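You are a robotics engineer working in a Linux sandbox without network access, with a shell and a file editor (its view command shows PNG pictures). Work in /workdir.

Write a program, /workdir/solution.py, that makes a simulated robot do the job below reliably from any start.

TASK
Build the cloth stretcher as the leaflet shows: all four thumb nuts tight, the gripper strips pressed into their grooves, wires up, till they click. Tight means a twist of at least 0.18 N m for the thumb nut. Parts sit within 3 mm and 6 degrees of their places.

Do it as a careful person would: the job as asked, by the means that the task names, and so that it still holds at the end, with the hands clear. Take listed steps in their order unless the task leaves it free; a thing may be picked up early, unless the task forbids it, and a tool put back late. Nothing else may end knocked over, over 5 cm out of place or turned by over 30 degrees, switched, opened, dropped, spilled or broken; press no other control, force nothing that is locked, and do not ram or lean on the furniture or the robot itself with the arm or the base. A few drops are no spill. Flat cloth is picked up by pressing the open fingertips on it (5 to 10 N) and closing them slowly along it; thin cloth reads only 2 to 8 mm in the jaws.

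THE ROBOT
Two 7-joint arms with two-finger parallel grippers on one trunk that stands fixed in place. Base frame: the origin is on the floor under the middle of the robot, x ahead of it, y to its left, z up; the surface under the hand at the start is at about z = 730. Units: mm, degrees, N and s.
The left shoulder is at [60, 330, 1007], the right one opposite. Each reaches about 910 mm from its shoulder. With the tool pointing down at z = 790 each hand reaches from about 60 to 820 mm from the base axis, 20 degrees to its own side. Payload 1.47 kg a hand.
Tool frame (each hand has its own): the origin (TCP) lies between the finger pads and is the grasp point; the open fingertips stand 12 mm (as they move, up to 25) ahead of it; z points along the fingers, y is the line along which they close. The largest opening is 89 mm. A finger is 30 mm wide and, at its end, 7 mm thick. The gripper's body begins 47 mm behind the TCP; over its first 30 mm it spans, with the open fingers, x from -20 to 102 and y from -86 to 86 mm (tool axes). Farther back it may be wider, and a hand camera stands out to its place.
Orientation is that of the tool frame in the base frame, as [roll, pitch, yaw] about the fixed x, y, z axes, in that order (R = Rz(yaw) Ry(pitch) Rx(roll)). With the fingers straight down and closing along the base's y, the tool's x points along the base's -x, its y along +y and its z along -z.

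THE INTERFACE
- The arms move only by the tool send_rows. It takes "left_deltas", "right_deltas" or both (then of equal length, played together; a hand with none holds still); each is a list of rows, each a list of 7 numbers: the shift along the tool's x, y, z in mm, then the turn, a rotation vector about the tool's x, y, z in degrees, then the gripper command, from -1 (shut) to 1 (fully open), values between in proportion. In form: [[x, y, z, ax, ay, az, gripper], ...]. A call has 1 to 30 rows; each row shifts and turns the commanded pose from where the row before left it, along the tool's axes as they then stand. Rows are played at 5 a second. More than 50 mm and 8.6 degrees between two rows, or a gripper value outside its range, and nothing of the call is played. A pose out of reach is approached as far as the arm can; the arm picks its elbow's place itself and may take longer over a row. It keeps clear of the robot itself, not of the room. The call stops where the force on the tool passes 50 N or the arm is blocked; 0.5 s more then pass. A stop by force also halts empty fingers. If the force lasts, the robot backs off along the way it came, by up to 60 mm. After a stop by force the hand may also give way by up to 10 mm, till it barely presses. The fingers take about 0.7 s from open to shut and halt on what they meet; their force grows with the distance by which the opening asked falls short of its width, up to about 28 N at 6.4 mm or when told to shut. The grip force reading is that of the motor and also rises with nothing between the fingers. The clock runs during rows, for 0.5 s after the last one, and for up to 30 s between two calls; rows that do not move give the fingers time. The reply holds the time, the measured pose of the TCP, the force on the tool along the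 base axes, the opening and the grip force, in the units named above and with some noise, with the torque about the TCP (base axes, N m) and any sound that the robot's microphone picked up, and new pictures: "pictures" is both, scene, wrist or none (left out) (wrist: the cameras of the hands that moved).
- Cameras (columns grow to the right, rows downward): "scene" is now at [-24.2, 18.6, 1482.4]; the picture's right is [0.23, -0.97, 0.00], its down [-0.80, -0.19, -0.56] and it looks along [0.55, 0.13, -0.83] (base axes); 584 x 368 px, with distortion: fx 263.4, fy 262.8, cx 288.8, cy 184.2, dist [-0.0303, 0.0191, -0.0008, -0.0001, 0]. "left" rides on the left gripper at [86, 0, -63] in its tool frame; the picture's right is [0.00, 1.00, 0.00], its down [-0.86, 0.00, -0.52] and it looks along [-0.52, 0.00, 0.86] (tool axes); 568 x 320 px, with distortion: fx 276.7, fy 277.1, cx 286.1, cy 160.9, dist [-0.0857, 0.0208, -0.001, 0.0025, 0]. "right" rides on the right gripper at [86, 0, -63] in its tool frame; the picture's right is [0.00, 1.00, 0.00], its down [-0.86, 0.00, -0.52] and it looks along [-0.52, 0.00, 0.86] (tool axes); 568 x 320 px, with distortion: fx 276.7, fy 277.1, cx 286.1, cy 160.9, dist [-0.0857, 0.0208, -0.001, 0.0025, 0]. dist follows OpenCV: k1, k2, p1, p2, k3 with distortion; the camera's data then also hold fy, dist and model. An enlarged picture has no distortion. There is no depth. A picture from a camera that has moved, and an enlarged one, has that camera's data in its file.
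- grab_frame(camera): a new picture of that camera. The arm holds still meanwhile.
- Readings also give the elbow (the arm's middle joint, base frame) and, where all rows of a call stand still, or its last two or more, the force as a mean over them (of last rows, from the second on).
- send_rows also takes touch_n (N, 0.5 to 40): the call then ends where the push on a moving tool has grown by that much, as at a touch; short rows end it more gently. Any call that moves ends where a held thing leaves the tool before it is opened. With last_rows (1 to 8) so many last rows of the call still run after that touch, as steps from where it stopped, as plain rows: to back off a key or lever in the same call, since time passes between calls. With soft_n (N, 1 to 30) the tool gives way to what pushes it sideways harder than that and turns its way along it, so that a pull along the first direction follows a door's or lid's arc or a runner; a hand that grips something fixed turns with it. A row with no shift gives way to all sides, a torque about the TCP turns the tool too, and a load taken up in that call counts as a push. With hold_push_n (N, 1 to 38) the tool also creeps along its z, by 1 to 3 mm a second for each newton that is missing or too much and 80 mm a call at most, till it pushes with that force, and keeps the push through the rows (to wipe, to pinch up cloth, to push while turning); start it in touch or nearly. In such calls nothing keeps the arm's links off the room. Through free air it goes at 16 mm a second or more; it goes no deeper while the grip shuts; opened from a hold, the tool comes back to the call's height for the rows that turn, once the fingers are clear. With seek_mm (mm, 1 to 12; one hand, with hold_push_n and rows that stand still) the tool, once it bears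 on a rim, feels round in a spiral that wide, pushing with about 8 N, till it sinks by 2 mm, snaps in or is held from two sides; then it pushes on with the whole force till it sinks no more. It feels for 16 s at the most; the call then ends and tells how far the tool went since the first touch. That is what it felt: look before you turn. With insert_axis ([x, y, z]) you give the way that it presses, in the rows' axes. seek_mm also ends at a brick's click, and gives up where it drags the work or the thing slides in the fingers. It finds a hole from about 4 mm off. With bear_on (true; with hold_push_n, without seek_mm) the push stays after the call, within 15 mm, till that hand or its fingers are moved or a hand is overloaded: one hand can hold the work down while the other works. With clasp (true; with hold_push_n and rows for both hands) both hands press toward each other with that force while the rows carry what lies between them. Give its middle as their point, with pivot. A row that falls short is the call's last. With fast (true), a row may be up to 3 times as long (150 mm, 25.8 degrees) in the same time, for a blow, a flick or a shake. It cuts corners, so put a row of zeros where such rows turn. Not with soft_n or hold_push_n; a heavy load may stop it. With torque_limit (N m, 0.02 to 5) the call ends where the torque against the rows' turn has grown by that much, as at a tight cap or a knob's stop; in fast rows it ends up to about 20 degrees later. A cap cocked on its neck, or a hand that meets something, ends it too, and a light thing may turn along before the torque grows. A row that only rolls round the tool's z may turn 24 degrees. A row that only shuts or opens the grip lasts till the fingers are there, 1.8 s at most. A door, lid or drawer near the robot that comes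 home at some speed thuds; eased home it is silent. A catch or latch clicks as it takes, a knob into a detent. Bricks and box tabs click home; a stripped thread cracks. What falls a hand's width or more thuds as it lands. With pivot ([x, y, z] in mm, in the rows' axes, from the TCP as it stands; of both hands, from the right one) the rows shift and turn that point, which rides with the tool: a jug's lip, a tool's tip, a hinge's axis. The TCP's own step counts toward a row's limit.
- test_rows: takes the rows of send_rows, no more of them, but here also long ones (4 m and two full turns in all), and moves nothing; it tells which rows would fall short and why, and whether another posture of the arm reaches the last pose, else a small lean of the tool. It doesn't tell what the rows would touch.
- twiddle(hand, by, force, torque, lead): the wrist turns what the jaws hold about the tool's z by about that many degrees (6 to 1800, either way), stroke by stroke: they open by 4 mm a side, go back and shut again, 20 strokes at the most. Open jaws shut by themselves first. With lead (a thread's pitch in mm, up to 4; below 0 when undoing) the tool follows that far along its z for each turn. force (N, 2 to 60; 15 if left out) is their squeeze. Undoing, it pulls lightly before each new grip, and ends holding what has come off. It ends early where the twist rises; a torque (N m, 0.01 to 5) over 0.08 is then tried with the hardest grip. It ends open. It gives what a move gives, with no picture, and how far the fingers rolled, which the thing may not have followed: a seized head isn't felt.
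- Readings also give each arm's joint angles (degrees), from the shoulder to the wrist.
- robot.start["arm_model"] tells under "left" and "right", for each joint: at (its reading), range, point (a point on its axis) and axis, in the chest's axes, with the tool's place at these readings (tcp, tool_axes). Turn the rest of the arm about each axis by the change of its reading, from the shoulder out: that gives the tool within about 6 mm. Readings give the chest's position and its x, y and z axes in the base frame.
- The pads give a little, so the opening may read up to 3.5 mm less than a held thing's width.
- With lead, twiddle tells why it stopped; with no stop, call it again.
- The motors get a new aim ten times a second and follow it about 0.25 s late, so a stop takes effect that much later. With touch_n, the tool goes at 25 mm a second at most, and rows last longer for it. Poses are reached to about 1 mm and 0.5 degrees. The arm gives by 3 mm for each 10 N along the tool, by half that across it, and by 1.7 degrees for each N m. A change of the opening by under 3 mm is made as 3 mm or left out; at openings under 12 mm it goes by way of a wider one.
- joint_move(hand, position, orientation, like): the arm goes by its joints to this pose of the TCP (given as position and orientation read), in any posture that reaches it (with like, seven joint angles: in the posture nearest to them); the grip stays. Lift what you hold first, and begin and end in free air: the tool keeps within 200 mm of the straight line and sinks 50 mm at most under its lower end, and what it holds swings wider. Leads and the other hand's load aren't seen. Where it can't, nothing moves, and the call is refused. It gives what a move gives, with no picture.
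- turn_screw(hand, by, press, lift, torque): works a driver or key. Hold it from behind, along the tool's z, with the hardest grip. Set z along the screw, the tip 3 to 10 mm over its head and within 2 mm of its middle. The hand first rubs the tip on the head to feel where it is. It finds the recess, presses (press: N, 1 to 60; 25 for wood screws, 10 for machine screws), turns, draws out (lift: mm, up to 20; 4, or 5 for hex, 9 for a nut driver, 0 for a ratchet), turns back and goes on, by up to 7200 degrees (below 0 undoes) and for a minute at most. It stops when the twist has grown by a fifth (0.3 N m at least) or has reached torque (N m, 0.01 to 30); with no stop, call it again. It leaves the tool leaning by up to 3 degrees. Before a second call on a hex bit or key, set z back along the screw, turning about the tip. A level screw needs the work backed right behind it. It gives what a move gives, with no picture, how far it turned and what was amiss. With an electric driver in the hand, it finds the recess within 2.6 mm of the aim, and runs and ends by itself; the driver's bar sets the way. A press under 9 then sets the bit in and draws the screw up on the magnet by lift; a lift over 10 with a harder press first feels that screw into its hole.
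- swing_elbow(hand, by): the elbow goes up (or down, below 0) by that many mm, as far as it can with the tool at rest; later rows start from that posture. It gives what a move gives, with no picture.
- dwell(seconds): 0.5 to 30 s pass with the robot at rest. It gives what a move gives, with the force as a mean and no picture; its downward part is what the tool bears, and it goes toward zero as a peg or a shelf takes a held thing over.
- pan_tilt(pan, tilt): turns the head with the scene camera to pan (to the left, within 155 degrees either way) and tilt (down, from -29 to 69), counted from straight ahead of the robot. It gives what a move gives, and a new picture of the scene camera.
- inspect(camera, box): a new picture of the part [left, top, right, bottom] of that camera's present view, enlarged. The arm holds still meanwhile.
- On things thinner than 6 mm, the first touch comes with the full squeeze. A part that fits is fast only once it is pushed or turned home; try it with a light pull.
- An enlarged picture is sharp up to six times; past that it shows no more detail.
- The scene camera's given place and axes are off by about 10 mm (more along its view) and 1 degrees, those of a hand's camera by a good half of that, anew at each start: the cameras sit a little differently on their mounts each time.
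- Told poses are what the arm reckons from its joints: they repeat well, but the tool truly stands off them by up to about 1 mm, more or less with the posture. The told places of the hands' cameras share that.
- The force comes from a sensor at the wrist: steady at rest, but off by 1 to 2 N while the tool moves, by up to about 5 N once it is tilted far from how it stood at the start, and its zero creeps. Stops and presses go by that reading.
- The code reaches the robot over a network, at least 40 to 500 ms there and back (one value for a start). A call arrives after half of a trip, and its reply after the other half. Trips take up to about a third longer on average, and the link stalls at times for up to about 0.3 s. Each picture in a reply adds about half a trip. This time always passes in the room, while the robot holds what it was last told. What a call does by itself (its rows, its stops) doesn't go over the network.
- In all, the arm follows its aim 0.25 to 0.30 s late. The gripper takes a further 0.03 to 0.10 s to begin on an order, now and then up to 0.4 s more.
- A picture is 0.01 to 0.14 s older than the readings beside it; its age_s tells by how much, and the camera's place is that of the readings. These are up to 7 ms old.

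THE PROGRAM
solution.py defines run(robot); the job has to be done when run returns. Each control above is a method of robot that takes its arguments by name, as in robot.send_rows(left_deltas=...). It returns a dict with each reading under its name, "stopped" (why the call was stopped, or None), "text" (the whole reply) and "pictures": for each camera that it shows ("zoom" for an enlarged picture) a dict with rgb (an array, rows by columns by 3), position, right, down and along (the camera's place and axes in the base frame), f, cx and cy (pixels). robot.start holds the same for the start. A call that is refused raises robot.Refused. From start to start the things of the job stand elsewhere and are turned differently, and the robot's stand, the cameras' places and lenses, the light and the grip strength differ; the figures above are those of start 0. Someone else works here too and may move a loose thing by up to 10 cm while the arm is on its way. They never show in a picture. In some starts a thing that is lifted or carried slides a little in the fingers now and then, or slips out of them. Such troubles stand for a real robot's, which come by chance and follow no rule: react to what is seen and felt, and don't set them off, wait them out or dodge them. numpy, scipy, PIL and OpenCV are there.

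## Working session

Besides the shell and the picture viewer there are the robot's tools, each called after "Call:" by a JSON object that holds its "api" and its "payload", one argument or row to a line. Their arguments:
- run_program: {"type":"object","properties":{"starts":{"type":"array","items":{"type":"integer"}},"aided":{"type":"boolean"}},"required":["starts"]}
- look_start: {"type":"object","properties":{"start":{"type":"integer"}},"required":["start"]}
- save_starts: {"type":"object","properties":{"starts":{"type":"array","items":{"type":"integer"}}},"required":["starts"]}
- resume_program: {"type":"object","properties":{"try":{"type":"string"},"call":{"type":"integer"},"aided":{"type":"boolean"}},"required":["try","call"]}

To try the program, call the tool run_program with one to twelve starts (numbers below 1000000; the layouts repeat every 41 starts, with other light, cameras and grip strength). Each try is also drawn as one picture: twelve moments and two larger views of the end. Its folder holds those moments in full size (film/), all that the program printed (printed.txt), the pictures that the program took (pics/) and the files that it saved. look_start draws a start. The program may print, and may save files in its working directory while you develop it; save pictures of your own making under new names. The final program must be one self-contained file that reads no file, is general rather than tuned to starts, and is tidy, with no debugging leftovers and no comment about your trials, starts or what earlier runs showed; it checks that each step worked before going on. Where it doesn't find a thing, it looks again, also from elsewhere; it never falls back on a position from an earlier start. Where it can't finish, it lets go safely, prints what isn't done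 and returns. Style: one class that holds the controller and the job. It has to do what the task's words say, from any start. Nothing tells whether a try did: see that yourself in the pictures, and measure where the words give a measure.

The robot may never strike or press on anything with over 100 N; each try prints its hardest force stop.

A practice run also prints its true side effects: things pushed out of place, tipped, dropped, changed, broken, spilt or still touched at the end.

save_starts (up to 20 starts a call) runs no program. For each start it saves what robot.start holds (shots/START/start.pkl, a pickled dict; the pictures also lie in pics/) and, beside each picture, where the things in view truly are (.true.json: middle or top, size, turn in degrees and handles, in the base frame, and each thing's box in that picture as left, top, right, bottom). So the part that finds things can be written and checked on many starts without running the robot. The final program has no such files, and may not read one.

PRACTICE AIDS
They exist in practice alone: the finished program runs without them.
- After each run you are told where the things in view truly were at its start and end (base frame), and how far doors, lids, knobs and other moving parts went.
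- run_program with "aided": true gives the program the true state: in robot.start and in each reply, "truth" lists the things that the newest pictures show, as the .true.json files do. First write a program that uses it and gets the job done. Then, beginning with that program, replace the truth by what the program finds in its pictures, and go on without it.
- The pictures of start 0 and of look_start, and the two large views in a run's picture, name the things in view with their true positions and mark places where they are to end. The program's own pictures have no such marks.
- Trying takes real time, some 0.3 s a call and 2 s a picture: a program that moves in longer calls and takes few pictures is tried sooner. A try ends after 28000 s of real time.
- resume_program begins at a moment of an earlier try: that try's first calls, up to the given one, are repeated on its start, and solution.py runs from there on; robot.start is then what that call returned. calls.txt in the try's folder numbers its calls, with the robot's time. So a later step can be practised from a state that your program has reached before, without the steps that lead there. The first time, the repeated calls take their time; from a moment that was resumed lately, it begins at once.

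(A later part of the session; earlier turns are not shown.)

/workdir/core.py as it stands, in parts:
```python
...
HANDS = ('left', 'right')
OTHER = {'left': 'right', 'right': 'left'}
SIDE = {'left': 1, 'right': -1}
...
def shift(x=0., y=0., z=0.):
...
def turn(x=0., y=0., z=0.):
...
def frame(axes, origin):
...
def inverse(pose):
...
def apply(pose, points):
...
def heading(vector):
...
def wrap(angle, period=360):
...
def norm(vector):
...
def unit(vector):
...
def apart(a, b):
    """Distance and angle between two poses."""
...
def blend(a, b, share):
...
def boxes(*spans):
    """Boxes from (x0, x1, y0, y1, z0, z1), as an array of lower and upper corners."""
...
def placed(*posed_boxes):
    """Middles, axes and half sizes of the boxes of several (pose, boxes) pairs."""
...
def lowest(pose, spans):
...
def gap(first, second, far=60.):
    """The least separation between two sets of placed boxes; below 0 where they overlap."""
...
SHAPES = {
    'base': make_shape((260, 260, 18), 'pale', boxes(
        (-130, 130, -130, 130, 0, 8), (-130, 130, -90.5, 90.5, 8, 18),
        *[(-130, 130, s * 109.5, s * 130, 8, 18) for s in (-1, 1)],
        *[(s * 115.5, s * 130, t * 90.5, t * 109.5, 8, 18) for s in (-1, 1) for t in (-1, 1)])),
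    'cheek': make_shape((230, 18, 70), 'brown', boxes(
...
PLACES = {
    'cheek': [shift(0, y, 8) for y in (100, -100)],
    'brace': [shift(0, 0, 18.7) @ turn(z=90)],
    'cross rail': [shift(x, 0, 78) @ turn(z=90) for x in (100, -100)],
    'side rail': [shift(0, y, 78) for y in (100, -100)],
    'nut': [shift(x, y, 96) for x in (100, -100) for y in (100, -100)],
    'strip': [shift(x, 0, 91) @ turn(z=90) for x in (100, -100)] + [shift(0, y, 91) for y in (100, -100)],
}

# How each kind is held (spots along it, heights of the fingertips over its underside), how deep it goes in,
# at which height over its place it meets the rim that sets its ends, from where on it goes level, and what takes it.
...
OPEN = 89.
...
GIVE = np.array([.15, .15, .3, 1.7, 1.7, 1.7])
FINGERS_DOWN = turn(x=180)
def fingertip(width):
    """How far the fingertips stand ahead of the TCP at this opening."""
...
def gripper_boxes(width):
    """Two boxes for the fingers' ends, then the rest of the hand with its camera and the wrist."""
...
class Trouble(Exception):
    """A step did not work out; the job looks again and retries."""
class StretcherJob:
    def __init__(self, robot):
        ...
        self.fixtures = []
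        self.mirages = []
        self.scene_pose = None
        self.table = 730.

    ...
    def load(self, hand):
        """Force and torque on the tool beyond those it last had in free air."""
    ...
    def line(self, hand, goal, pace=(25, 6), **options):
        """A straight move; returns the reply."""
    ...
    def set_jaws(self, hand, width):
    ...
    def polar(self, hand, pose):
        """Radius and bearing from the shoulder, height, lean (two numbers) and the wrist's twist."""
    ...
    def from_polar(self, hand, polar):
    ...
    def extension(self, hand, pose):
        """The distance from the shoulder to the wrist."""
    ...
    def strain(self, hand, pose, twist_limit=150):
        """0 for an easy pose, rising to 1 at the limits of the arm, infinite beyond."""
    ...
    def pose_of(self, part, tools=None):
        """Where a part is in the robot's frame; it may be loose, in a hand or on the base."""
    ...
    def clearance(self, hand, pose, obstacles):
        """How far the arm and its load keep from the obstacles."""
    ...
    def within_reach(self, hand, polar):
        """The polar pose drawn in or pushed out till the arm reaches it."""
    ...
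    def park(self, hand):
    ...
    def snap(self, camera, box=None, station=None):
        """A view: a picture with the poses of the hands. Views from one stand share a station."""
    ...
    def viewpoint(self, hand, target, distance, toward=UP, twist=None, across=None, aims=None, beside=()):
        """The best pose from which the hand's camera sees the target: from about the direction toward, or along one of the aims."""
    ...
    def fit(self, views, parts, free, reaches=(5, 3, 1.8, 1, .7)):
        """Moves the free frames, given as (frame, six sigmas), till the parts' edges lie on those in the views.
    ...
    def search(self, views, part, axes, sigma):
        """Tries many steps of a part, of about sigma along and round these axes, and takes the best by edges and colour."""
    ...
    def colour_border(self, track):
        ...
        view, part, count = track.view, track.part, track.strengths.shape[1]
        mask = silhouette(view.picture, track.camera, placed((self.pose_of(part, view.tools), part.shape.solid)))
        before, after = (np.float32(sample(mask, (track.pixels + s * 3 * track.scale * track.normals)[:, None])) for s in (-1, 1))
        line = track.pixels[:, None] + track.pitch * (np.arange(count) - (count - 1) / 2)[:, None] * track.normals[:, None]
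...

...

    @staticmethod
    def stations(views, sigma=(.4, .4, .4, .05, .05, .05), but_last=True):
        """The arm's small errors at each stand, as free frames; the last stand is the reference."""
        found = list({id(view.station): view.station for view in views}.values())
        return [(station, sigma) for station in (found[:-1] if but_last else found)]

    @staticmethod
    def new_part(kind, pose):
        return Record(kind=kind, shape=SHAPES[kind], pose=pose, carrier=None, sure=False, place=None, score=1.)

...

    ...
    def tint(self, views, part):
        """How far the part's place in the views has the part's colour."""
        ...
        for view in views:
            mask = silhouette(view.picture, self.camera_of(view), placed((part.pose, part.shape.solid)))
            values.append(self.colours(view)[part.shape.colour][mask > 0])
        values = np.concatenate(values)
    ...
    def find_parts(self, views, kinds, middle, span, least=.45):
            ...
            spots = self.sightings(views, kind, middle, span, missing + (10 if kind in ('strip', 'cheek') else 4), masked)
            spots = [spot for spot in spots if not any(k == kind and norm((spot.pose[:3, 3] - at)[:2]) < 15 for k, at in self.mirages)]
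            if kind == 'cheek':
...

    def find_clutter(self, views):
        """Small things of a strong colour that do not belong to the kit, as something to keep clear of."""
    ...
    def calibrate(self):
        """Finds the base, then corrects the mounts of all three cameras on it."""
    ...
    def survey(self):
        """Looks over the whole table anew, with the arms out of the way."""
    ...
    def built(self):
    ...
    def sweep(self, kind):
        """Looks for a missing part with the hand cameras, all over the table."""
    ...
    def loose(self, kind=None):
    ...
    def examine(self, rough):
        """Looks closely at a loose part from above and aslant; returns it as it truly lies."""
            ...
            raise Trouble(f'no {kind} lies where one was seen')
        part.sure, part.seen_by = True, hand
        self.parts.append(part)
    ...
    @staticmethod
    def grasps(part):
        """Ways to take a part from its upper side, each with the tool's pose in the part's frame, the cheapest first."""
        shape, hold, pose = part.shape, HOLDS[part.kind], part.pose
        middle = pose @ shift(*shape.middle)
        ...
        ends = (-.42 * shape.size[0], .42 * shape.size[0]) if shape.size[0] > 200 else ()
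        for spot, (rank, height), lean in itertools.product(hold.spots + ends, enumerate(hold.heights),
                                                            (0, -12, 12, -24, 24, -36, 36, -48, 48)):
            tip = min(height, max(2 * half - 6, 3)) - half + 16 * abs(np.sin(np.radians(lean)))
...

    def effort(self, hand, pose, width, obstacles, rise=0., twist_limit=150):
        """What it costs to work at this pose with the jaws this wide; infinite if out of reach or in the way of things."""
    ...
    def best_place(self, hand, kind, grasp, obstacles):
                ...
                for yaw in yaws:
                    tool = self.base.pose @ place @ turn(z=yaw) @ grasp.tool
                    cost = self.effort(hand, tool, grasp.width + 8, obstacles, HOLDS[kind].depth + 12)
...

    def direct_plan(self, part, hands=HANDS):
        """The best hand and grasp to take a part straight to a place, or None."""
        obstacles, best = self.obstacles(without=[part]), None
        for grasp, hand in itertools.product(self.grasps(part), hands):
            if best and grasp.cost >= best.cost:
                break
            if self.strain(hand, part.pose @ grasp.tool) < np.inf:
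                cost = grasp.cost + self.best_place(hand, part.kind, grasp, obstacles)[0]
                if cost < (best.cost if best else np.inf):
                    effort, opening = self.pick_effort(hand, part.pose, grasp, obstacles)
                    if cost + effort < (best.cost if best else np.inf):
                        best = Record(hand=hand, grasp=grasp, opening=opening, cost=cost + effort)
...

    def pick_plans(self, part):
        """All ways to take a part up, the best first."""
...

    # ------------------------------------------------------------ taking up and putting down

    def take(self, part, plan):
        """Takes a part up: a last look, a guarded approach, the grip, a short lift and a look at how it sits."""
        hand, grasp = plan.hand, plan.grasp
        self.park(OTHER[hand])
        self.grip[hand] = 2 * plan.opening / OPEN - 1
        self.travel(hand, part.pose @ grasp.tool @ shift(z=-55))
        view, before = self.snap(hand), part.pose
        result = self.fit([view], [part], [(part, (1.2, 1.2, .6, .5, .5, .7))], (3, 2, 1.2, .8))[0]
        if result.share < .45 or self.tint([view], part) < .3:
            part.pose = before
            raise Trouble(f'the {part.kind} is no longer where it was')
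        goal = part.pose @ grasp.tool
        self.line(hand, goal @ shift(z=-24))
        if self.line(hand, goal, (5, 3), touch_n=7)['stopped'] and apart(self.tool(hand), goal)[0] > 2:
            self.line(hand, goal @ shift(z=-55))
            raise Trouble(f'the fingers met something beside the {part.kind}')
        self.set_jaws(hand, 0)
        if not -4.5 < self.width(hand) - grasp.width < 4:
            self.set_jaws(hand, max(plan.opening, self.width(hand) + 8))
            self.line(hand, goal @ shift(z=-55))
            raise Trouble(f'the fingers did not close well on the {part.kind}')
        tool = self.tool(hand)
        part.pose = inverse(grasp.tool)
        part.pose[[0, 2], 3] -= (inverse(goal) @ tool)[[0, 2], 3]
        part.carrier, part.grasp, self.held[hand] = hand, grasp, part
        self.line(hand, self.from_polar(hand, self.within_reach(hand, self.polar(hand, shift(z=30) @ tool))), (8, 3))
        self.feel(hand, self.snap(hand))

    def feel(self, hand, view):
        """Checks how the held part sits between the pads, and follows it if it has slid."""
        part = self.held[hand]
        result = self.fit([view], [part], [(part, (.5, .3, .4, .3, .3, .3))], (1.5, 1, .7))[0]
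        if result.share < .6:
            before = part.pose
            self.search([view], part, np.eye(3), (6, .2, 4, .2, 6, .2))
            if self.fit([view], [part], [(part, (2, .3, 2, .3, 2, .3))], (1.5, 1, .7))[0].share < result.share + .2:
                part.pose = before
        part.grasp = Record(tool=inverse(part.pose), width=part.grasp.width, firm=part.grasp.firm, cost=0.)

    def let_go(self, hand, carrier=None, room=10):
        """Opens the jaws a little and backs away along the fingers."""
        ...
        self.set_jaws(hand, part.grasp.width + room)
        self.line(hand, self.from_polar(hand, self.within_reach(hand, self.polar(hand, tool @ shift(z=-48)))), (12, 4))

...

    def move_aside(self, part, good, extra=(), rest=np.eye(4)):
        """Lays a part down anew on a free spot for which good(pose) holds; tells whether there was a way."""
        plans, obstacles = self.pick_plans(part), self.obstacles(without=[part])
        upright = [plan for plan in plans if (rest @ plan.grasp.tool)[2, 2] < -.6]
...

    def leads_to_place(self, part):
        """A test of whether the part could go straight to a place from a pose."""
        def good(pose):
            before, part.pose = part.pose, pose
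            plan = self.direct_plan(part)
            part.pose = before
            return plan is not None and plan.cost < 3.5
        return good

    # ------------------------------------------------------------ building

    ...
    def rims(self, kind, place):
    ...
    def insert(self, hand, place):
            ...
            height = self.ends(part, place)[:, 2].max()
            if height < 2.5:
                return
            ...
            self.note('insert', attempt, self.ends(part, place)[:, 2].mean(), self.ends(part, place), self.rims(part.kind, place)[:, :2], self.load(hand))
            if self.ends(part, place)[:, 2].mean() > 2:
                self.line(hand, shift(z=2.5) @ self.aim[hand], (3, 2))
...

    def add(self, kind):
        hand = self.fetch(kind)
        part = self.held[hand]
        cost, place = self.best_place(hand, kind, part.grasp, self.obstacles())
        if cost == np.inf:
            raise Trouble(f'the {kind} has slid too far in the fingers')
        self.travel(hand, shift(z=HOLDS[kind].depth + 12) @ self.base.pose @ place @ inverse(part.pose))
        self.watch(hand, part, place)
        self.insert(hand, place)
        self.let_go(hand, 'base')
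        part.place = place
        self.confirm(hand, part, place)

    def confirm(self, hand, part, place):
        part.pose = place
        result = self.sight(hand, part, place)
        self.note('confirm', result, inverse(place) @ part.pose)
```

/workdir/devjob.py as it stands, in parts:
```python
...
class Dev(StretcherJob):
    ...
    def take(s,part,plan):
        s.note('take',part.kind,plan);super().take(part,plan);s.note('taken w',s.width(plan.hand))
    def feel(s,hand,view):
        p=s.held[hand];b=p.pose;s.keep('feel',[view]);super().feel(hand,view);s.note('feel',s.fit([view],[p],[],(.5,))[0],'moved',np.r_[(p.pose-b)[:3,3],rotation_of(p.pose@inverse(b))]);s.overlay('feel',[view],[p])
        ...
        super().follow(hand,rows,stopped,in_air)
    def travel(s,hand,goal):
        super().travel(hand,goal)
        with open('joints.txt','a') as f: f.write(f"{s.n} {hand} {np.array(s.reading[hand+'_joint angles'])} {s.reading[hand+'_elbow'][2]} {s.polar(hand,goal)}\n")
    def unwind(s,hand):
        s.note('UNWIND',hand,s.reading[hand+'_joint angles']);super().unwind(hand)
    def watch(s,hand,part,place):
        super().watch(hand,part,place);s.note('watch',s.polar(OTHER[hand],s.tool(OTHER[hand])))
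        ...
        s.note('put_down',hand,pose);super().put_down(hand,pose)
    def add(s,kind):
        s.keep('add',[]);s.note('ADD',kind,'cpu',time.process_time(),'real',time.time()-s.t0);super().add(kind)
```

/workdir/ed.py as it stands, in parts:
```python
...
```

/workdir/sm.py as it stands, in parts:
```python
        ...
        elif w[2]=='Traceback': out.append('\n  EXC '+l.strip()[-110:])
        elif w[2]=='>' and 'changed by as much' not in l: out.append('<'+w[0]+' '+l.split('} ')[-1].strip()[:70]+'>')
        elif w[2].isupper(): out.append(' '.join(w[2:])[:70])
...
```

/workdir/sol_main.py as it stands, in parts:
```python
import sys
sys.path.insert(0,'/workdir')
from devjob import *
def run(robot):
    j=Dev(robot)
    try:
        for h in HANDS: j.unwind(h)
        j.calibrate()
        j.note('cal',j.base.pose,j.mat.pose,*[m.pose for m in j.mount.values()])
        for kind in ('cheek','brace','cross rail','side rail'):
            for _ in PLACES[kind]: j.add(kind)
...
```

```bash
cd /workdir && python - <<'E'
from ed import *
# ---- head
sub(H,"""    'strip': [shift(x, 0, 91) @ turn(z=90) for x in (100, -100)] + [shift(0, y, 91) for y in (100, -100)],
}
""","""    'strip': [shift(x, 0, 90.5) @ turn(z=90) for x in (100, -100)] + [shift(0, y, 90.5) for y in (100, -100)],
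}
FINISHED = boxes((-130, 130, -130, 130, 0, 18), (-118, 118, -118, 118, 18, 110))
""")
cut(H,"# How each kind is held","WIRY = ",'''# How each kind is held: spots along it and heights of the fingertips over its underside. How it goes in, as heights over
# its place: where it enters, meets the rim that sets its ends, is levelled and may be let go. Last, the kinds that take it.
HOLDS = {kind: Record(spots=spots, heights=heights, depth=depth, rim=rim, level=level, home=home, seats=seats)
         for kind, spots, heights, (depth, rim, level, home), seats in (
    ('cheek', (-26, 26, -55, 55), (35,), (10, 10, 4.5, 2.5), ()),
    ('brace', (0, -28, 28, -55, 55), (15, 10, 22), (60, 18, 12.5, 2.5), ('cheek',)),
    ('cross rail', (0, -25, 25, -55, 55), (3, 6, 9), (30, 30, 21, 2.5), ('cheek',)),
    ('side rail', (0, -25, 25, -55, 55), (3, 6, 9), (21, 21, 4.5, 2.5), ('cheek',)),
    ('nut', (0,), (2.5, 4.5, 7, 10), (12, 12, 12, 9), ('cheek',)),
    ('strip', (0, -20, 20, -40, 40), (7, 3), (5.5, 5.5, 5.5, 3.6), ('cross rail', 'side rail')))}

THREAD_PITCH, TIGHT, HARDEST_PRESS = 1., .3, 36.
''')
# ---- class
sub(C,"        self.mirages = []\n","        self.mirages = []\n        self.setbacks = []\n")
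sub(S,"sure=False, place=None, score=1.)","sure=False, fast=False, place=None, score=1.)")
sub(F,"spots = [spot for spot in spots if not any(k == kind and norm((spot.pose[:3, 3] - at)[:2]) < 15 for k, at in self.mirages)]","spots = [spot for spot in spots if self.noted(self.mirages, kind, spot.pose) < 2]")
sub(F,"    def find_clutter",'''    @staticmethod
    def noted(notes, kind, pose):
        """How many of the notes (kind, point) are about this kind of part at this spot."""
        return sum(other == kind and norm(pose[:2, 3] - point[:2]) < 15 for other, point in notes)

    def find_clutter''')
sub(F,"part.sure, part.seen_by = True, hand","part.sure = True")
# ---- pick
sub(P,"""        for spot, (rank, height), lean in itertools.product(hold.spots + ends, enumerate(hold.heights),
                                                            (0, -12, 12, -24, 24, -36, 36, -48, 48)):""","""        steepest = 60 if part.kind == 'nut' else 48
        for spot, (rank, height), lean in itertools.product(hold.spots + ends, enumerate(hold.heights), range(-steepest, steepest + 1, 12)):""")
sub(P,"tool = self.base.pose @ place @ turn(z=yaw) @ grasp.tool","tool = self.base.pose @ place @ shift(z=1.5) @ turn(z=yaw) @ grasp.tool")
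cut(P,"    def pick_plans","    # ------------------------------------------------------------ taking up",'''    def pick_plans(self, part, extra=()):
        """All ways to take a part up, roughly the best first."""
        obstacles = self.obstacles([part], extra)
        for grasp, hand in itertools.product(self.grasps(part), HANDS):
            effort, opening = self.pick_effort(hand, part.pose, grasp, obstacles)
            if effort < np.inf:
                yield Record(hand=hand, grasp=grasp, opening=opening, cost=grasp.cost + effort)

    def free_spots(self, part):
        """Level poses on the mat with room around the part, those between the hands first."""
        obstacles, spots = self.obstacles([part], self.building_site()), []
        room = part.shape.bulk + [[-16], [16]]
        room[:, :, 2] = 1.5, 60
        for x, y in itertools.product(np.arange(-150, 151, 25), np.arange(-425, 426, 25)):
            for yaw in (0,) if part.kind == 'nut' else (0, 45, 90, 135):
                pose = self.mat.pose @ shift(x, y, 8) @ turn(z=yaw)
                overhang = abs(apply(shift(x, y) @ turn(z=yaw), [(s * .3 * part.shape.size[0], 0, 0) for s in (-1, 1)]))[:, :2] - (160, 435)
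                if overhang.max() <= 0 and gap(placed((pose, room)), obstacles, 1) > 0:
                    spots.append(pose)
        return sorted(spots, key=lambda pose: max(norm((pose[:3, 3] - self.shoulder[hand])[:2]) for hand in HANDS))

    @staticmethod
    def rests(kind, grasp):
        """Costs and poses over a spot in which a part in this grasp can be let go. A tilted nut falls flat by itself."""
        axis = unit(grasp.tool[:3, 1] * (1, 1, 0)) if kind == 'nut' else np.array([1., 0, 0])
        hand = gripper_boxes(grasp.width + 10)
        for angle in (0, 30, -30, 90, -90, 180) if kind == 'nut' else (0, 90, -90, 180):
            rest = turn(*angle * axis) @ shift(*-SHAPES[kind].middle)
            tool, underside = rest @ grasp.tool, lowest(rest, SHAPES[kind].bulk)
            drop = max(0, underside - lowest(tool, hand[:2]) + 1.5)
            if tool[2, 2] < -.45 and abs(tool[2, 1]) < .5 and drop < 6 and lowest(tool, hand[2:]) > underside - drop + 3:
                yield (angle / 20) ** 2 + drop / 2 + 6 * (1 + tool[2, 2]), shift(z=drop - underside) @ rest

    def way_down(self, part, plans, good=lambda pose: True):
        """One of the plans and a pose on a free spot to lay the part down in, if possible the right way up and such that good(pose)."""
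        options = sorted(((plan.cost + cost, plan, rest) for plan in plans for cost, rest in self.rests(part.kind, plan.grasp)),
                         key=lambda option: option[0])
        options = [option for option in options if option[0] < options[0][0] + 6]
        options = [option for hand in HANDS for option in [option for option in options if option[1].hand == hand][:5]]
        options.sort(key=lambda option: option[0])
        obstacles, spots = self.obstacles([part]), self.free_spots(part)
        for limit in (1.5, 4):
            for spot, (_, plan, rest) in itertools.product(spots[:160], options):
                poses = [spot @ turn(z=yaw) @ rest for yaw in range(0, 360, 45 if part.kind == 'nut' else 180)]
                efforts = [self.effort(plan.hand, pose @ plan.grasp.tool, plan.grasp.width + 10, obstacles, 25) for pose in poses]
                pose = poses[np.argmin(efforts)]
                if min(efforts) < limit and (rest[2, 2] < .8 or good(spot)):
                    return plan, pose
        return None, None

''')
cut(P,"    def take(self","    def feel",'''    def take(self, part, plan):
        """Takes a part up: the grip, a short lift and a look at how it sits."""
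        hand = plan.hand
        self.park(OTHER[hand])
        self.seize(part, plan)
        self.back_off(hand, shift(z=30) @ self.aim[hand], (8, 3))
        self.feel(hand, self.snap(hand))

    def seize(self, part, plan):
        """Grips a part after a last look and a guarded approach."""
        hand, grasp = plan.hand, plan.grasp
        self.grip[hand] = 2 * plan.opening / OPEN - 1
        self.travel(hand, self.pose_of(part) @ grasp.tool @ shift(z=-55))
        view, before = self.snap(hand), part.pose
        result = self.fit([view], [part], [(part, (1.2, 1.2, .6, .5, .5, .7))], (3, 2, 1.2, .8))[0]
        if result.share < .45 or self.tint([view], part) < .3:
            part.pose = before
            raise Trouble(f'the {part.kind} is no longer where it was')
        goal = self.pose_of(part) @ grasp.tool
        self.close_on(hand, goal, grasp.width, part.kind)
        part.pose = inverse(grasp.tool)
        part.pose[[0, 2], 3] -= (inverse(goal) @ self.tool(hand))[[0, 2], 3]
        part.carrier, part.grasp, self.held[hand] = hand, grasp, part

    def reach_in(self, hand, goal, kind):
        """Moves the open fingers in around something, ready to stop at a touch."""
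        self.line(hand, goal @ shift(z=-24))
        if self.line(hand, goal, (5, 3), touch_n=7)['stopped'] and apart(self.tool(hand), goal)[0] > 2:
            self.line(hand, goal @ shift(z=-55))
            raise Trouble(f'the fingers met something beside the {kind}')

    def close_on(self, hand, goal, width, kind):
        opening = self.width(hand)
        self.reach_in(hand, goal, kind)
        self.set_jaws(hand, 0)
        if not -4.5 < self.width(hand) - width < 4:
            self.set_jaws(hand, max(opening, self.width(hand) + 8))
            self.line(hand, goal @ shift(z=-55))
            raise Trouble(f'the fingers did not close well on the {kind}')

    def back_off(self, hand, pose, pace=(12, 4)):
        """A straight move to a pose, or as near to it as the arm reaches."""
        self.line(hand, self.from_polar(hand, self.within_reach(hand, self.polar(hand, pose))), pace)

''')
sub(P,"self.line(hand, self.from_polar(hand, self.within_reach(hand, self.polar(hand, tool @ shift(z=-48)))), (12, 4))","self.back_off(hand, self.aim[hand] @ shift(z=-48))")
cut(P,"    def move_aside","    def leads_to_place",'''    def set_aside(self, hand, good=lambda pose: True):
        """Lays the held part down on a free spot."""
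        part = self.held[hand]
        plans = [Record(hand=hand, grasp=part.grasp, cost=0.)]
        pose = self.way_down(part, plans, good)[1]
        pose = self.way_down(part, plans)[1] if pose is None else pose
        if pose is None:
            raise Trouble(f'there is no room to lay the {part.kind} down')
        self.put_down(hand, pose)

    def move_aside(self, part, good):
        """Lays a part down anew, the right way up or nearer to that, and such that good(pose); tells whether there was a way."""
        if part.kind != 'nut' and part.pose[2, 2] < .7 and self.roll_over(part, good):
            return True
        plan, pose = self.way_down(part, list(self.pick_plans(part)), good)
        if plan:
            self.take(part, plan)
            self.put_down(plan.hand, pose)
        return plan is not None

    def handovers(self, part, plan):
        """Ways to pass a bar to the other hand a quarter turn nearer to upright: cost, the bar's pose and the other's grasp."""
        giver, taker, obstacles = plan.hand, OTHER[plan.hand], self.obstacles([part])
        faces = [turn(x=roll) for roll in (0, 90, -90, 180)]
        first = min(faces, key=lambda face: face[:3, 2] @ plan.grasp.tool[:3, 2])
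        second = next(face for face in faces if abs(face[:3, 2] @ first[:3, 2]) < .5)
        fingers = placed((plan.grasp.tool, gripper_boxes(plan.grasp.width + 14)))
        grasps = [grasp for grasp in self.grasps(self.new_part(part.kind, inverse(second))) if grasp.firm
                  and gap(placed((grasp.tool, gripper_boxes(grasp.width + 14))), fingers) > 10][:4]
        sides = [np.array([0, s * SIDE[giver], 1]) / np.sqrt(2) for s in (1, -1)]
        normals = [first[:3, 2], second[:3, 2]]
        slant = frame(np.c_[(*sides, np.cross(*sides))] @ np.c_[(*normals, np.cross(*normals))].T, 0)
        for grasp, x, y, z, yaw in itertools.product(grasps, (400, 480), (-120, 0, 120), (80, 190), (-20, 0, 20)):
            pose = shift(x, y, self.table + z) @ turn(z=yaw) @ slant
            tools = (giver, pose @ plan.grasp.tool), (taker, pose @ grasp.tool)
            cost = grasp.cost + z / 100 + sum(self.strain(hand, tool) + (self.polar(hand, tool)[5] / 120) ** 2 for hand, tool in tools)
            if cost < np.inf and gap(placed((pose, part.shape.bulk), *[(tool, gripper_boxes(50)) for _, tool in tools]), obstacles) > 25:
                yield cost, pose, grasp

    def roll_over(self, part, good):
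        """Turns a bar that lies on its side or back by passing it from hand to hand; tells whether there was a way."""
        plans = sorted(self.pick_plans(part), key=lambda plan: plan.cost)[:16]
        options = [(plan.cost + cost, plan, pose, grasp) for plan in plans for cost, pose, grasp in self.handovers(part, plan)]
        if not options:
            return False
        _, plan, pose, grasp = min(options, key=lambda option: option[0])
        giver, taker = plan.hand, OTHER[plan.hand]
        self.take(part, plan)
        self.travel(giver, pose @ inverse(part.pose))
        self.feel(giver, self.snap(giver))
        self.seize(part, Record(hand=taker, grasp=grasp, opening=grasp.width + 14))
        self.held[giver] = None
        self.set_jaws(giver, plan.grasp.width + 14)
        self.back_off(giver, self.aim[giver] @ shift(z=-70))
        self.park(giver)
        self.feel(taker, self.snap(taker))
        self.set_aside(taker, good)
        return True

''')
cut(P,"    def leads_to_place",None,'''    def leads_to_place(self, part):
        """A test of whether the part could go straight to a place from a pose."""
        def good(pose):
            trial = Record(**{**vars(part), 'pose': pose, 'carrier': None})
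            plan = self.direct_plan(trial, part)
            return plan is not None and plan.cost < 3.5
        return good
''')
sub(P,'''    def direct_plan(self, part, hands=HANDS):
        """The best hand and grasp to take a part straight to a place, or None."""
        obstacles, best = self.obstacles(without=[part]), None
        for grasp, hand in itertools.product(self.grasps(part), hands):''','''    def direct_plan(self, part, pose):
        """The best hand and grasp to take a part from this pose straight to a place, or None."""
        obstacles, best = self.obstacles([part]), None
        for grasp, hand in itertools.product(self.grasps(part.kind, pose), HANDS):''')
sub(P,"if self.strain(hand, part.pose @ grasp.tool) < np.inf:","if self.strain(hand, pose @ grasp.tool) < np.inf:")
sub(P,"effort, opening = self.pick_effort(hand, part.pose, grasp, obstacles)\n                    if cost","effort, opening = self.pick_effort(hand, pose, grasp, obstacles)\n                    if cost")
sub(P,'''    def pick_plans(self, part, extra=()):
        """All ways to take a part up, roughly the best first."""
        obstacles = self.obstacles([part], extra)
        for grasp, hand in itertools.product(self.grasps(part), HANDS):
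            effort, opening = self.pick_effort(hand, part.pose, grasp, obstacles)''','''    def pick_plans(self, part, pose, extra=()):
        """All ways to take a part up from this pose, roughly the best first."""
        obstacles = self.obstacles([part], extra)
        for grasp, hand in itertools.product(self.grasps(part.kind, pose), HANDS):
            effort, opening = self.pick_effort(hand, pose, grasp, obstacles)''')
s=open(P).read()
s=s.replace("self.pick_plans(part)","self.pick_plans(part, part.pose)").replace("self.grasps(self.new_part(part.kind, inverse(second)))","self.grasps(part.kind, inverse(second))")
a=s.index("    def grasps(part)");b=s.index("    def effort")
g=s[a:b].replace("grasps(part)","grasps(kind, pose)").replace("shape, hold, pose = part.shape, HOLDS[part.kind], part.pose","shape, hold = SHAPES[kind], HOLDS[kind]").replace("part.kind","kind")
s=s[:a]+g+s[b:]
s=s[:s.index("    def leads_to_place")].rstrip()+'\n'
open(P,'w').write(s)
sub(F,"placed((part.pose, part.shape.solid)))\n            values","placed((self.pose_of(part, view.tools), part.shape.solid)))\n            values")
# ---- build
cut(B,"    # ------------------------------------------------------------ building","    def watch",'''    # ------------------------------------------------------------ making room

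    def studs_in_reach(self, pose, limit):
        """Whether a hand that points straight down reaches each stud of a base in this pose."""
        return all(min(self.extension(hand, pose @ place @ shift(z=50) @ FINGERS_DOWN) for hand in HANDS) < limit for place in PLACES['nut'])

    def working_pose(self):
        """Where the base has to stand for all studs to be in reach: as near as can be to where it is."""
        fixtures = placed(*[(f.pose, f.boxes) for f in self.fixtures])
        if not self.studs_in_reach(self.base.pose, 636):
            for step in sorted(itertools.product(range(-110, 1, 5), range(-60, 61, 5)), key=norm):
                pose = shift(*step) @ self.base.pose
                if self.studs_in_reach(pose, 628) and gap(placed((pose @ shift(z=9), FINISHED)), fixtures) > 7:
                    return pose
        return self.base.pose

    def building_site(self):
        """The room that the stretcher will take up, here and on the way to its working pose."""
        goal = self.working_pose()
        return [(blend(self.base.pose, goal, share), FINISHED) for share in (0, .5, 1)]

    def hemmed_in(self, part, pose, site):
        """Whether a part in this pose is in the stretcher's way, or could not be taken from beside it."""
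        room = gap(placed((pose, part.shape.bulk)), placed(*site), 90)
        return room < 8 or (room < 90 and next(self.pick_plans(part, pose, site), None) is None)

    def make_room(self):
        """Moves the parts that would be hemmed in, while they are still easy to take."""
        site = self.building_site()
        for part in self.loose():
            if part.kind not in ('cheek', 'brace') and self.hemmed_in(part, part.pose, site):
                part = part if part.sure else self.examine(part)
                if self.hemmed_in(part, part.pose, site):
                    self.move_aside(part, lambda pose: not self.hemmed_in(part, pose, site))

    def slide_base(self, goal):
        """Slides the stretcher over the mat by its brace."""
        brace = next(part for part in self.built() if part.kind == 'brace')
        obstacles, width, options = self.obstacles([brace]), brace.shape.size[1], []
        for hand, yaw, spot in itertools.product(HANDS, (0, 180), (0, -25, 25)):
            grasp = brace.place @ turn(z=yaw) @ shift(spot, 0, 20) @ FINGERS_DOWN @ shift(z=-fingertip(width))
            cost = self.effort(hand, self.base.pose @ grasp, width + 14, obstacles, 75) + self.strain(hand, shift(z=75) @ goal @ grasp)
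            options.append((cost + abs(spot) / 25, len(options), hand, grasp))
        cost, _, hand, grasp = min(options)
        if cost == np.inf:
            raise Trouble('no hand reaches the brace to slide the stretcher')
        self.hover(hand, shift(z=75) @ self.base.pose @ grasp, width + 14, brace)
        self.close_on(hand, self.base.pose @ grasp, width, 'brace')
        before = self.tool(hand)
        self.line(hand, shift(*(goal - self.base.pose)[:2, 3]) @ self.aim[hand], (4, 2), touch_n=20)
        self.base.pose = shift(*(self.tool(hand) - before)[:2, 3]) @ self.base.pose
        self.set_jaws(hand, width + 14)
        self.back_off(hand, shift(z=75) @ self.aim[hand])
        self.sight(hand, brace, brace.place)

    def hover(self, hand, pose, opening, part):
        """Takes an empty hand to a pose over a part of the stretcher and sights that part."""
        self.park(OTHER[hand])
        self.grip[hand] = 2 * opening / OPEN - 1
        self.travel(hand, pose)
        return self.sight(hand, part, part.place)

    # ------------------------------------------------------------ building

    def fetch(self, kind):
        """Takes up a part of this kind in a grasp that suits one of its places; returns the hand."""
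        if not self.loose(kind):
            self.survey()
        if not self.loose(kind):
            self.sweep(kind)
        if not self.loose(kind):
            self.mirages.clear()
            raise Trouble(f'no loose {kind} is in sight')
        part = min(self.loose(kind), key=lambda part: (
            self.noted(self.setbacks, kind, part.pose) + norm(part.pose[:2, 3] - (300, 0)) / 400 - part.score))

        def handy(pose):
            plan = self.direct_plan(part, pose) if kind != 'nut' or pose[2, 2] > .995 else None
            return plan is not None and plan.cost < 3.5

        for moves_left in range(4, -1, -1):
            part = self.examine(part)
            self.setbacks.append((kind, part.pose[:3, 3]))
            if handy(part.pose) or not moves_left or not self.move_aside(part, handy):
                break
        plan = self.direct_plan(part, part.pose)
        if not plan:
            raise Trouble(f'there is no way to take the {kind} to its place')
        self.take(part, plan)
        return plan.hand

''')
sub(B,"if height < 2.5:","if height < HOLDS[part.kind].home:")
sub(B,"[:, 2].mean() > 2:","[:, 2].mean() > HOLDS[part.kind].home - .4:")
cut(B,"    def add(self",None,'''    def add(self, kind):
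        """Fetches a part, sets it in its place and checks that it stays there when let go."""
        hand = self.fetch(kind)
        part = self.held[hand]
        cost, place = self.best_place(hand, kind, part.grasp, self.obstacles())
        if cost == np.inf:
            raise Trouble(f'the {kind} has slid too far in the fingers')
        self.travel(hand, shift(z=HOLDS[kind].depth + 12) @ self.base.pose @ place @ inverse(part.pose))
        if kind != 'nut':
            self.watch(hand, part, place)
        self.insert(hand, place)
        part.place = place
        self.let_go(hand, 'base')
        part.pose = part.pose if kind == 'nut' else place
        self.check_seated(part, self.sight(hand, part, place), HOLDS[kind].home)
        part.fast = kind not in ('nut', 'strip')

    def check_seated(self, part, sighting, height):
        """A part that does not show in its place, at most this high, counts as loose again."""
        ends = self.ends(part, part.place)
        self.note('confirm', sighting, ends)
        if sighting.share < .5 or ends[:, 2].max() > height or abs(ends[:, :2]).max() > 2.5:
            part.pose, part.carrier, part.sure = self.pose_of(part), None, False
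            raise Trouble(f'the {part.kind} does not sit in its place')
''')
open(N,'w').write('''
    # ------------------------------------------------------------ fastening

    def tighten(self, nut):
        """Turns a nut down its stud till the twist rises, and checks that it bears on the rail."""
        def around(hand, height):
            axis = (self.base.pose @ nut.place @ shift(*self.rims('nut', nut.place).mean(0)[:2], height + 3))[:3, 3]
            return shift(*axis) @ turn(z=heading(axis - self.shoulder[hand])) @ FINGERS_DOWN @ shift(z=-fingertip(width))

        width, tight = nut.shape.size[1], False
        hand = min(HANDS, key=lambda hand: self.strain(hand, around(hand, 24)) + apart(self.tool(hand), around(hand, 24))[0] / 500)
        for _ in range(7):
            self.check_seated(nut, self.hover(hand, around(hand, 24), width + 12, nut), HOLDS['nut'].home)
            height = self.ends(nut, nut.place)[:, 2].mean()
            if tight and height < 1.5:
                nut.fast = True
                return
            self.reach_in(hand, around(hand, max(height, 0)), 'nut')
            reply = self.call('twiddle', hand=hand, by=1200, force=15, torque=TIGHT, lead=THREAD_PITCH)
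            tight = 'rose to the torque' in (reply['stopped'] or '')
            nut.pose = nut.place @ shift(z=max(0, height - THREAD_PITCH * reply.get('fingers rolled', 0) / 360))
            self.back_off(hand, shift(z=22) @ self.aim[hand])
        raise Trouble('the nut does not get tight')

    def press_pose(self, strip, spot):
        """The best hand, and its pose in the base's frame, to press on a spot along a strip with shut fingers."""
        obstacles, options = self.obstacles([strip]), []
        for hand, yaw, lean in itertools.product(HANDS, range(0, 360, 30), (0, 12, -12, 24, -24)):
            if lean or yaw % 180 == 0:
                pose = strip.place @ shift(spot, 0, 16) @ turn(z=yaw) @ turn(y=lean) @ FINGERS_DOWN @ shift(-13 * np.sign(lean), 0, -fingertip(0))
                cost = self.effort(hand, self.base.pose @ pose, 0, obstacles, 30) + abs(lean) / 12 + abs(wrap(yaw, 180)) / 90
                options.append((cost + apart(self.tool(hand), self.base.pose @ pose)[0] / 1000, len(options), hand, pose))
        if min(options)[0] == np.inf:
            raise Trouble('no hand reaches the strip to press it')
        return min(options)[2:]

    def press(self, strip):
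        """Presses a strip down, a little harder at each step, till it clicks."""
        for spot in (0, -30, 30):
            hand, pose = self.press_pose(strip, spot)
            self.check_seated(strip, self.hover(hand, shift(z=30) @ self.base.pose @ pose, 0, strip), HOLDS['strip'].home)
            self.line(hand, shift(z=6) @ self.base.pose @ pose)
            heard = self.line(hand, shift(z=-5) @ self.base.pose @ pose, (1.6, 2), touch_n=4).get('heard', '')
            while 'snap' not in heard and self.load(hand)[2] < HARDEST_PRESS and (self.tool(hand) - self.base.pose @ pose)[2, 3] > -6:
                step = np.r_[(GIVE * self.load(hand))[:2], -2.5]
                heard = self.line(hand, shift(*step) @ self.aim[hand], (1.3, 2)).get('heard', '')
            self.note('pressed', heard, self.load(hand), (self.tool(hand) - self.base.pose @ pose)[:3, 3])
            self.line(hand, shift(z=35) @ self.aim[hand], (6, 2))
            self.check_seated(strip, self.hover(hand, shift(z=30) @ self.base.pose @ pose, 30, strip), HOLDS['strip'].home)
            if 'snap' in heard:
                strip.fast = True
                return
        raise Trouble('the strip does not click')
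''')
open(R,'w').write('''
    # ------------------------------------------------------------ the job

    def get_ready(self):
        for hand in HANDS:
            self.unwind(hand)
        self.calibrate()

    def next_step(self, kind):
        """Does the next thing that this step of the leaflet needs."""
        unfastened = [part for part in self.built() if part.kind == kind and not part.fast]
        if unfastened and kind in ('nut', 'strip'):
            (self.tighten if kind == 'nut' else self.press)(unfastened[0])
        elif unfastened:
            part = unfastened[0]
            hand = min(HANDS, key=lambda hand: norm(self.pose_of(part)[:3, 3] - self.shoulder[hand]))
            stand = self.viewpoint(hand, self.pose_of(part)[:3, 3], 300).pose
            self.check_seated(part, self.hover(hand, stand, OPEN, part), HOLDS[kind].home)
            part.fast = True
        else:
            self.make_room()
            if kind not in ('cheek', 'brace') and apart(self.working_pose(), self.base.pose)[0] > 1:
                self.slide_base(self.working_pose())
            self.add(kind)

    def missing(self, kind):
        return len(PLACES[kind]) - sum(part.kind == kind and part.fast for part in self.parts)

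    def free_hands(self):
        """Draws both hands back and lays down what they hold."""
        for hand in sorted(HANDS, key=lambda hand: -self.tool(hand)[2, 3]):
            part = self.held[hand]
            if not part:
                self.set_jaws(hand, max(self.width(hand) + 8, 20))
            if self.clearance(hand, self.tool(hand), self.obstacles()) < 10:
                self.back_off(hand, shift(z=20 + (HOLDS[part.kind].depth if part else 20)) @ self.aim[hand], (5, 3))
        for hand in HANDS:
            if self.held[hand]:
                self.park(OTHER[hand])
                self.set_aside(hand)

    def persist(self, done, step, tries):
        """Repeats a step till done() holds. After a trouble it frees the hands and looks the table over."""
        shaken = False
        while not done():
            try:
                if shaken and self.mat:
                    self.free_hands()
                    self.survey()
                shaken = False
                step()
            except Trouble as trouble:
                self.note('TROUBLE', trouble)
                shaken, tries = True, tries - 1
                if not tries:
                    raise

    def run(self):
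        try:
            self.persist(lambda: self.fixtures, self.get_ready, 3)
            home = self.base.pose
            for kind in PLACES:
                self.persist(lambda: not self.missing(kind), lambda: self.next_step(kind), 12)
            self.persist(lambda: apart(self.base.pose, home)[0] < 40, lambda: self.slide_base(home), 2)
        except Trouble as trouble:
            print(f'Stopped: {trouble}.')
        for leave in (self.free_hands, *[lambda hand=hand: self.park(hand) for hand in HANDS]):
            try:
                leave()
            except Trouble as trouble:
                print(f'While leaving: {trouble}.')
        undone = [f'{self.missing(kind)} x {kind}' for kind in PLACES if self.missing(kind)]
        print('Not done: ' + ', '.join(undone) + '.' if undone else 'The stretcher is built.')


def run(robot):
    StretcherJob(robot).run()
''')
sub('devjob.py',"    def add(s,kind):","""    def tighten(s,p):
        s.keep('tighten',[]);s.note('TIGHTEN');super().tighten(p)
    def press(s,p):
        s.keep('press',[]);s.note('PRESS');super().press(p)
    def slide_base(s,g):
        s.keep('slide',[]);s.note('SLIDE',(g-s.base.pose)[:2,3]);super().slide_base(g);s.note('slid',s.base.pose)
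    def make_room(s):
        s.keep('room',[]);t=time.process_time();super().make_room();s.note('room cpu',time.process_time()-t)
    def move_aside(s,p,good):
        s.keep('aside',[]);s.note('ASIDE',p.kind);r=super().move_aside(p,good);s.note('aside',r);return r
    def way_down(s,*a):
        t=time.process_time();r=super().way_down(*a);s.note('way_down cpu',time.process_time()-t);return r
    def roll_over(s,p,good):
        s.note('ROLL');return super().roll_over(p,good)
    def add(s,kind):""")
sub('devjob.py',"    def travel(s,hand,goal):\n        super().travel(hand,goal)","    def travel(s,hand,goal):\n        try: super().travel(hand,goal)\n        except Trouble:\n            s.failed=hand,goal;s.keep('travel',[]);raise")
sub('sm.py',"v=[float(x) for x in re.findall(r'-?\\d+\\.\\d*',l.split('}')[1])];out.append('ok'+re.search(r'share=(\\S+)',l)[1]+'(z%.1f)'%v[2])","v=[float(x) for x in re.findall(r'-?\\d+\\.\\d*',l.split('}')[1])];out.append(re.search(r'share=\\d(\\S+)',l)[1]+'z%.1f'%max(v[2],v[5]))\n        elif w[2]=='pressed': out.append('P:'+' '.join(w[3:7]))")
sub('sm.py',"elif w[2]=='>' and 'changed by as much' not in l:","elif w[2]=='>' and 'twiddle' in l: out.append('tw'+l.split('rolled: ')[1].split('.')[0]+('T' if 'rose to the torque' in l else '!'+l.split('stopped:')[1][:60] if 'stopped:' in l else '')+(l[l.index('heard'):][:20] if 'heard' in l else ''))\n        elif w[2]=='>' and 'changed by as much' not in l and not l.strip().endswith('} heard: snap'):")
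open('solution.py','w').write('''import sys
sys.path.insert(0,'/workdir')
from devjob import *
def run(robot):
    j=Dev(robot)
    try:
        j.run();j.keep('end',[]);j.note('END','cpu',time.process_time(),'real',time.time()-j.t0)
    except Exception as e:
        j.note(traceback.format_exc());print('FAIL',e)
''')
E
cp solution.py sol_main.py; python build.py && python -m pyflakes core.py 2>&1 | head; cat > t10.py <<'E'
from ol import *
import time
for f in sorted(glob.glob('runs/010_start*/st/*stock.pkl'))+sorted(glob.glob('runs/016_start*/st/*stock.pkl')):
    j,V=load(f);j.aim={h:j.tool(h) for h in HANDS};j.setbacks=[];j.take_stock(V[0],V[1:])
    t=time.time();site=j.building_site()
    print(f,j.base.pose[:2,3],(j.working_pose()-j.base.pose)[:2,3],[(p.kind,p.pose[:2,3].round()) for p in j.loose() if p.kind not in('cheek','brace') and j.hemmed_in(p,p.pose,site)],'%.1f'%(time.time()-t))
E
ls runs/*/st/*stock.pkl | tr '\n' ' '
```

```text
python3.13: No module named pyflakes
runs/009_start1/st/0038_stock.pkl runs/009_start4/st/0039_stock.pkl runs/010_start0/st/0038_stock.pkl runs/010_start1/st/0040_stock.pkl runs/010_start4/st/0040_stock.pkl runs/010_start8/st/0038_stock.pkl runs/011_start0/st/0039_stock.pkl runs/011_start1/st/0040_stock.pkl runs/011_start4/st/0039_stock.pkl runs/011_start8/st/0038_stock.pkl runs/015_start0/st/0039_stock.pkl runs/015_start1/st/0040_stock.pkl runs/015_start2/st/0038_stock.pkl runs/015_start4/st/0041_stock.pkl runs/015_start7/st/0039_stock.pkl runs/015_start8/st/0038_stock.pkl runs/016_start0/st/0038_stock.pkl runs/016_start1/st/0038_stock.pkl runs/016_start12/st/0038_stock.pkl runs/016_start4/st/0038_stock.pkl runs/016_start7/st/0039_stock.pkl runs/016_start8/st/0039_stock.pkl 
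```

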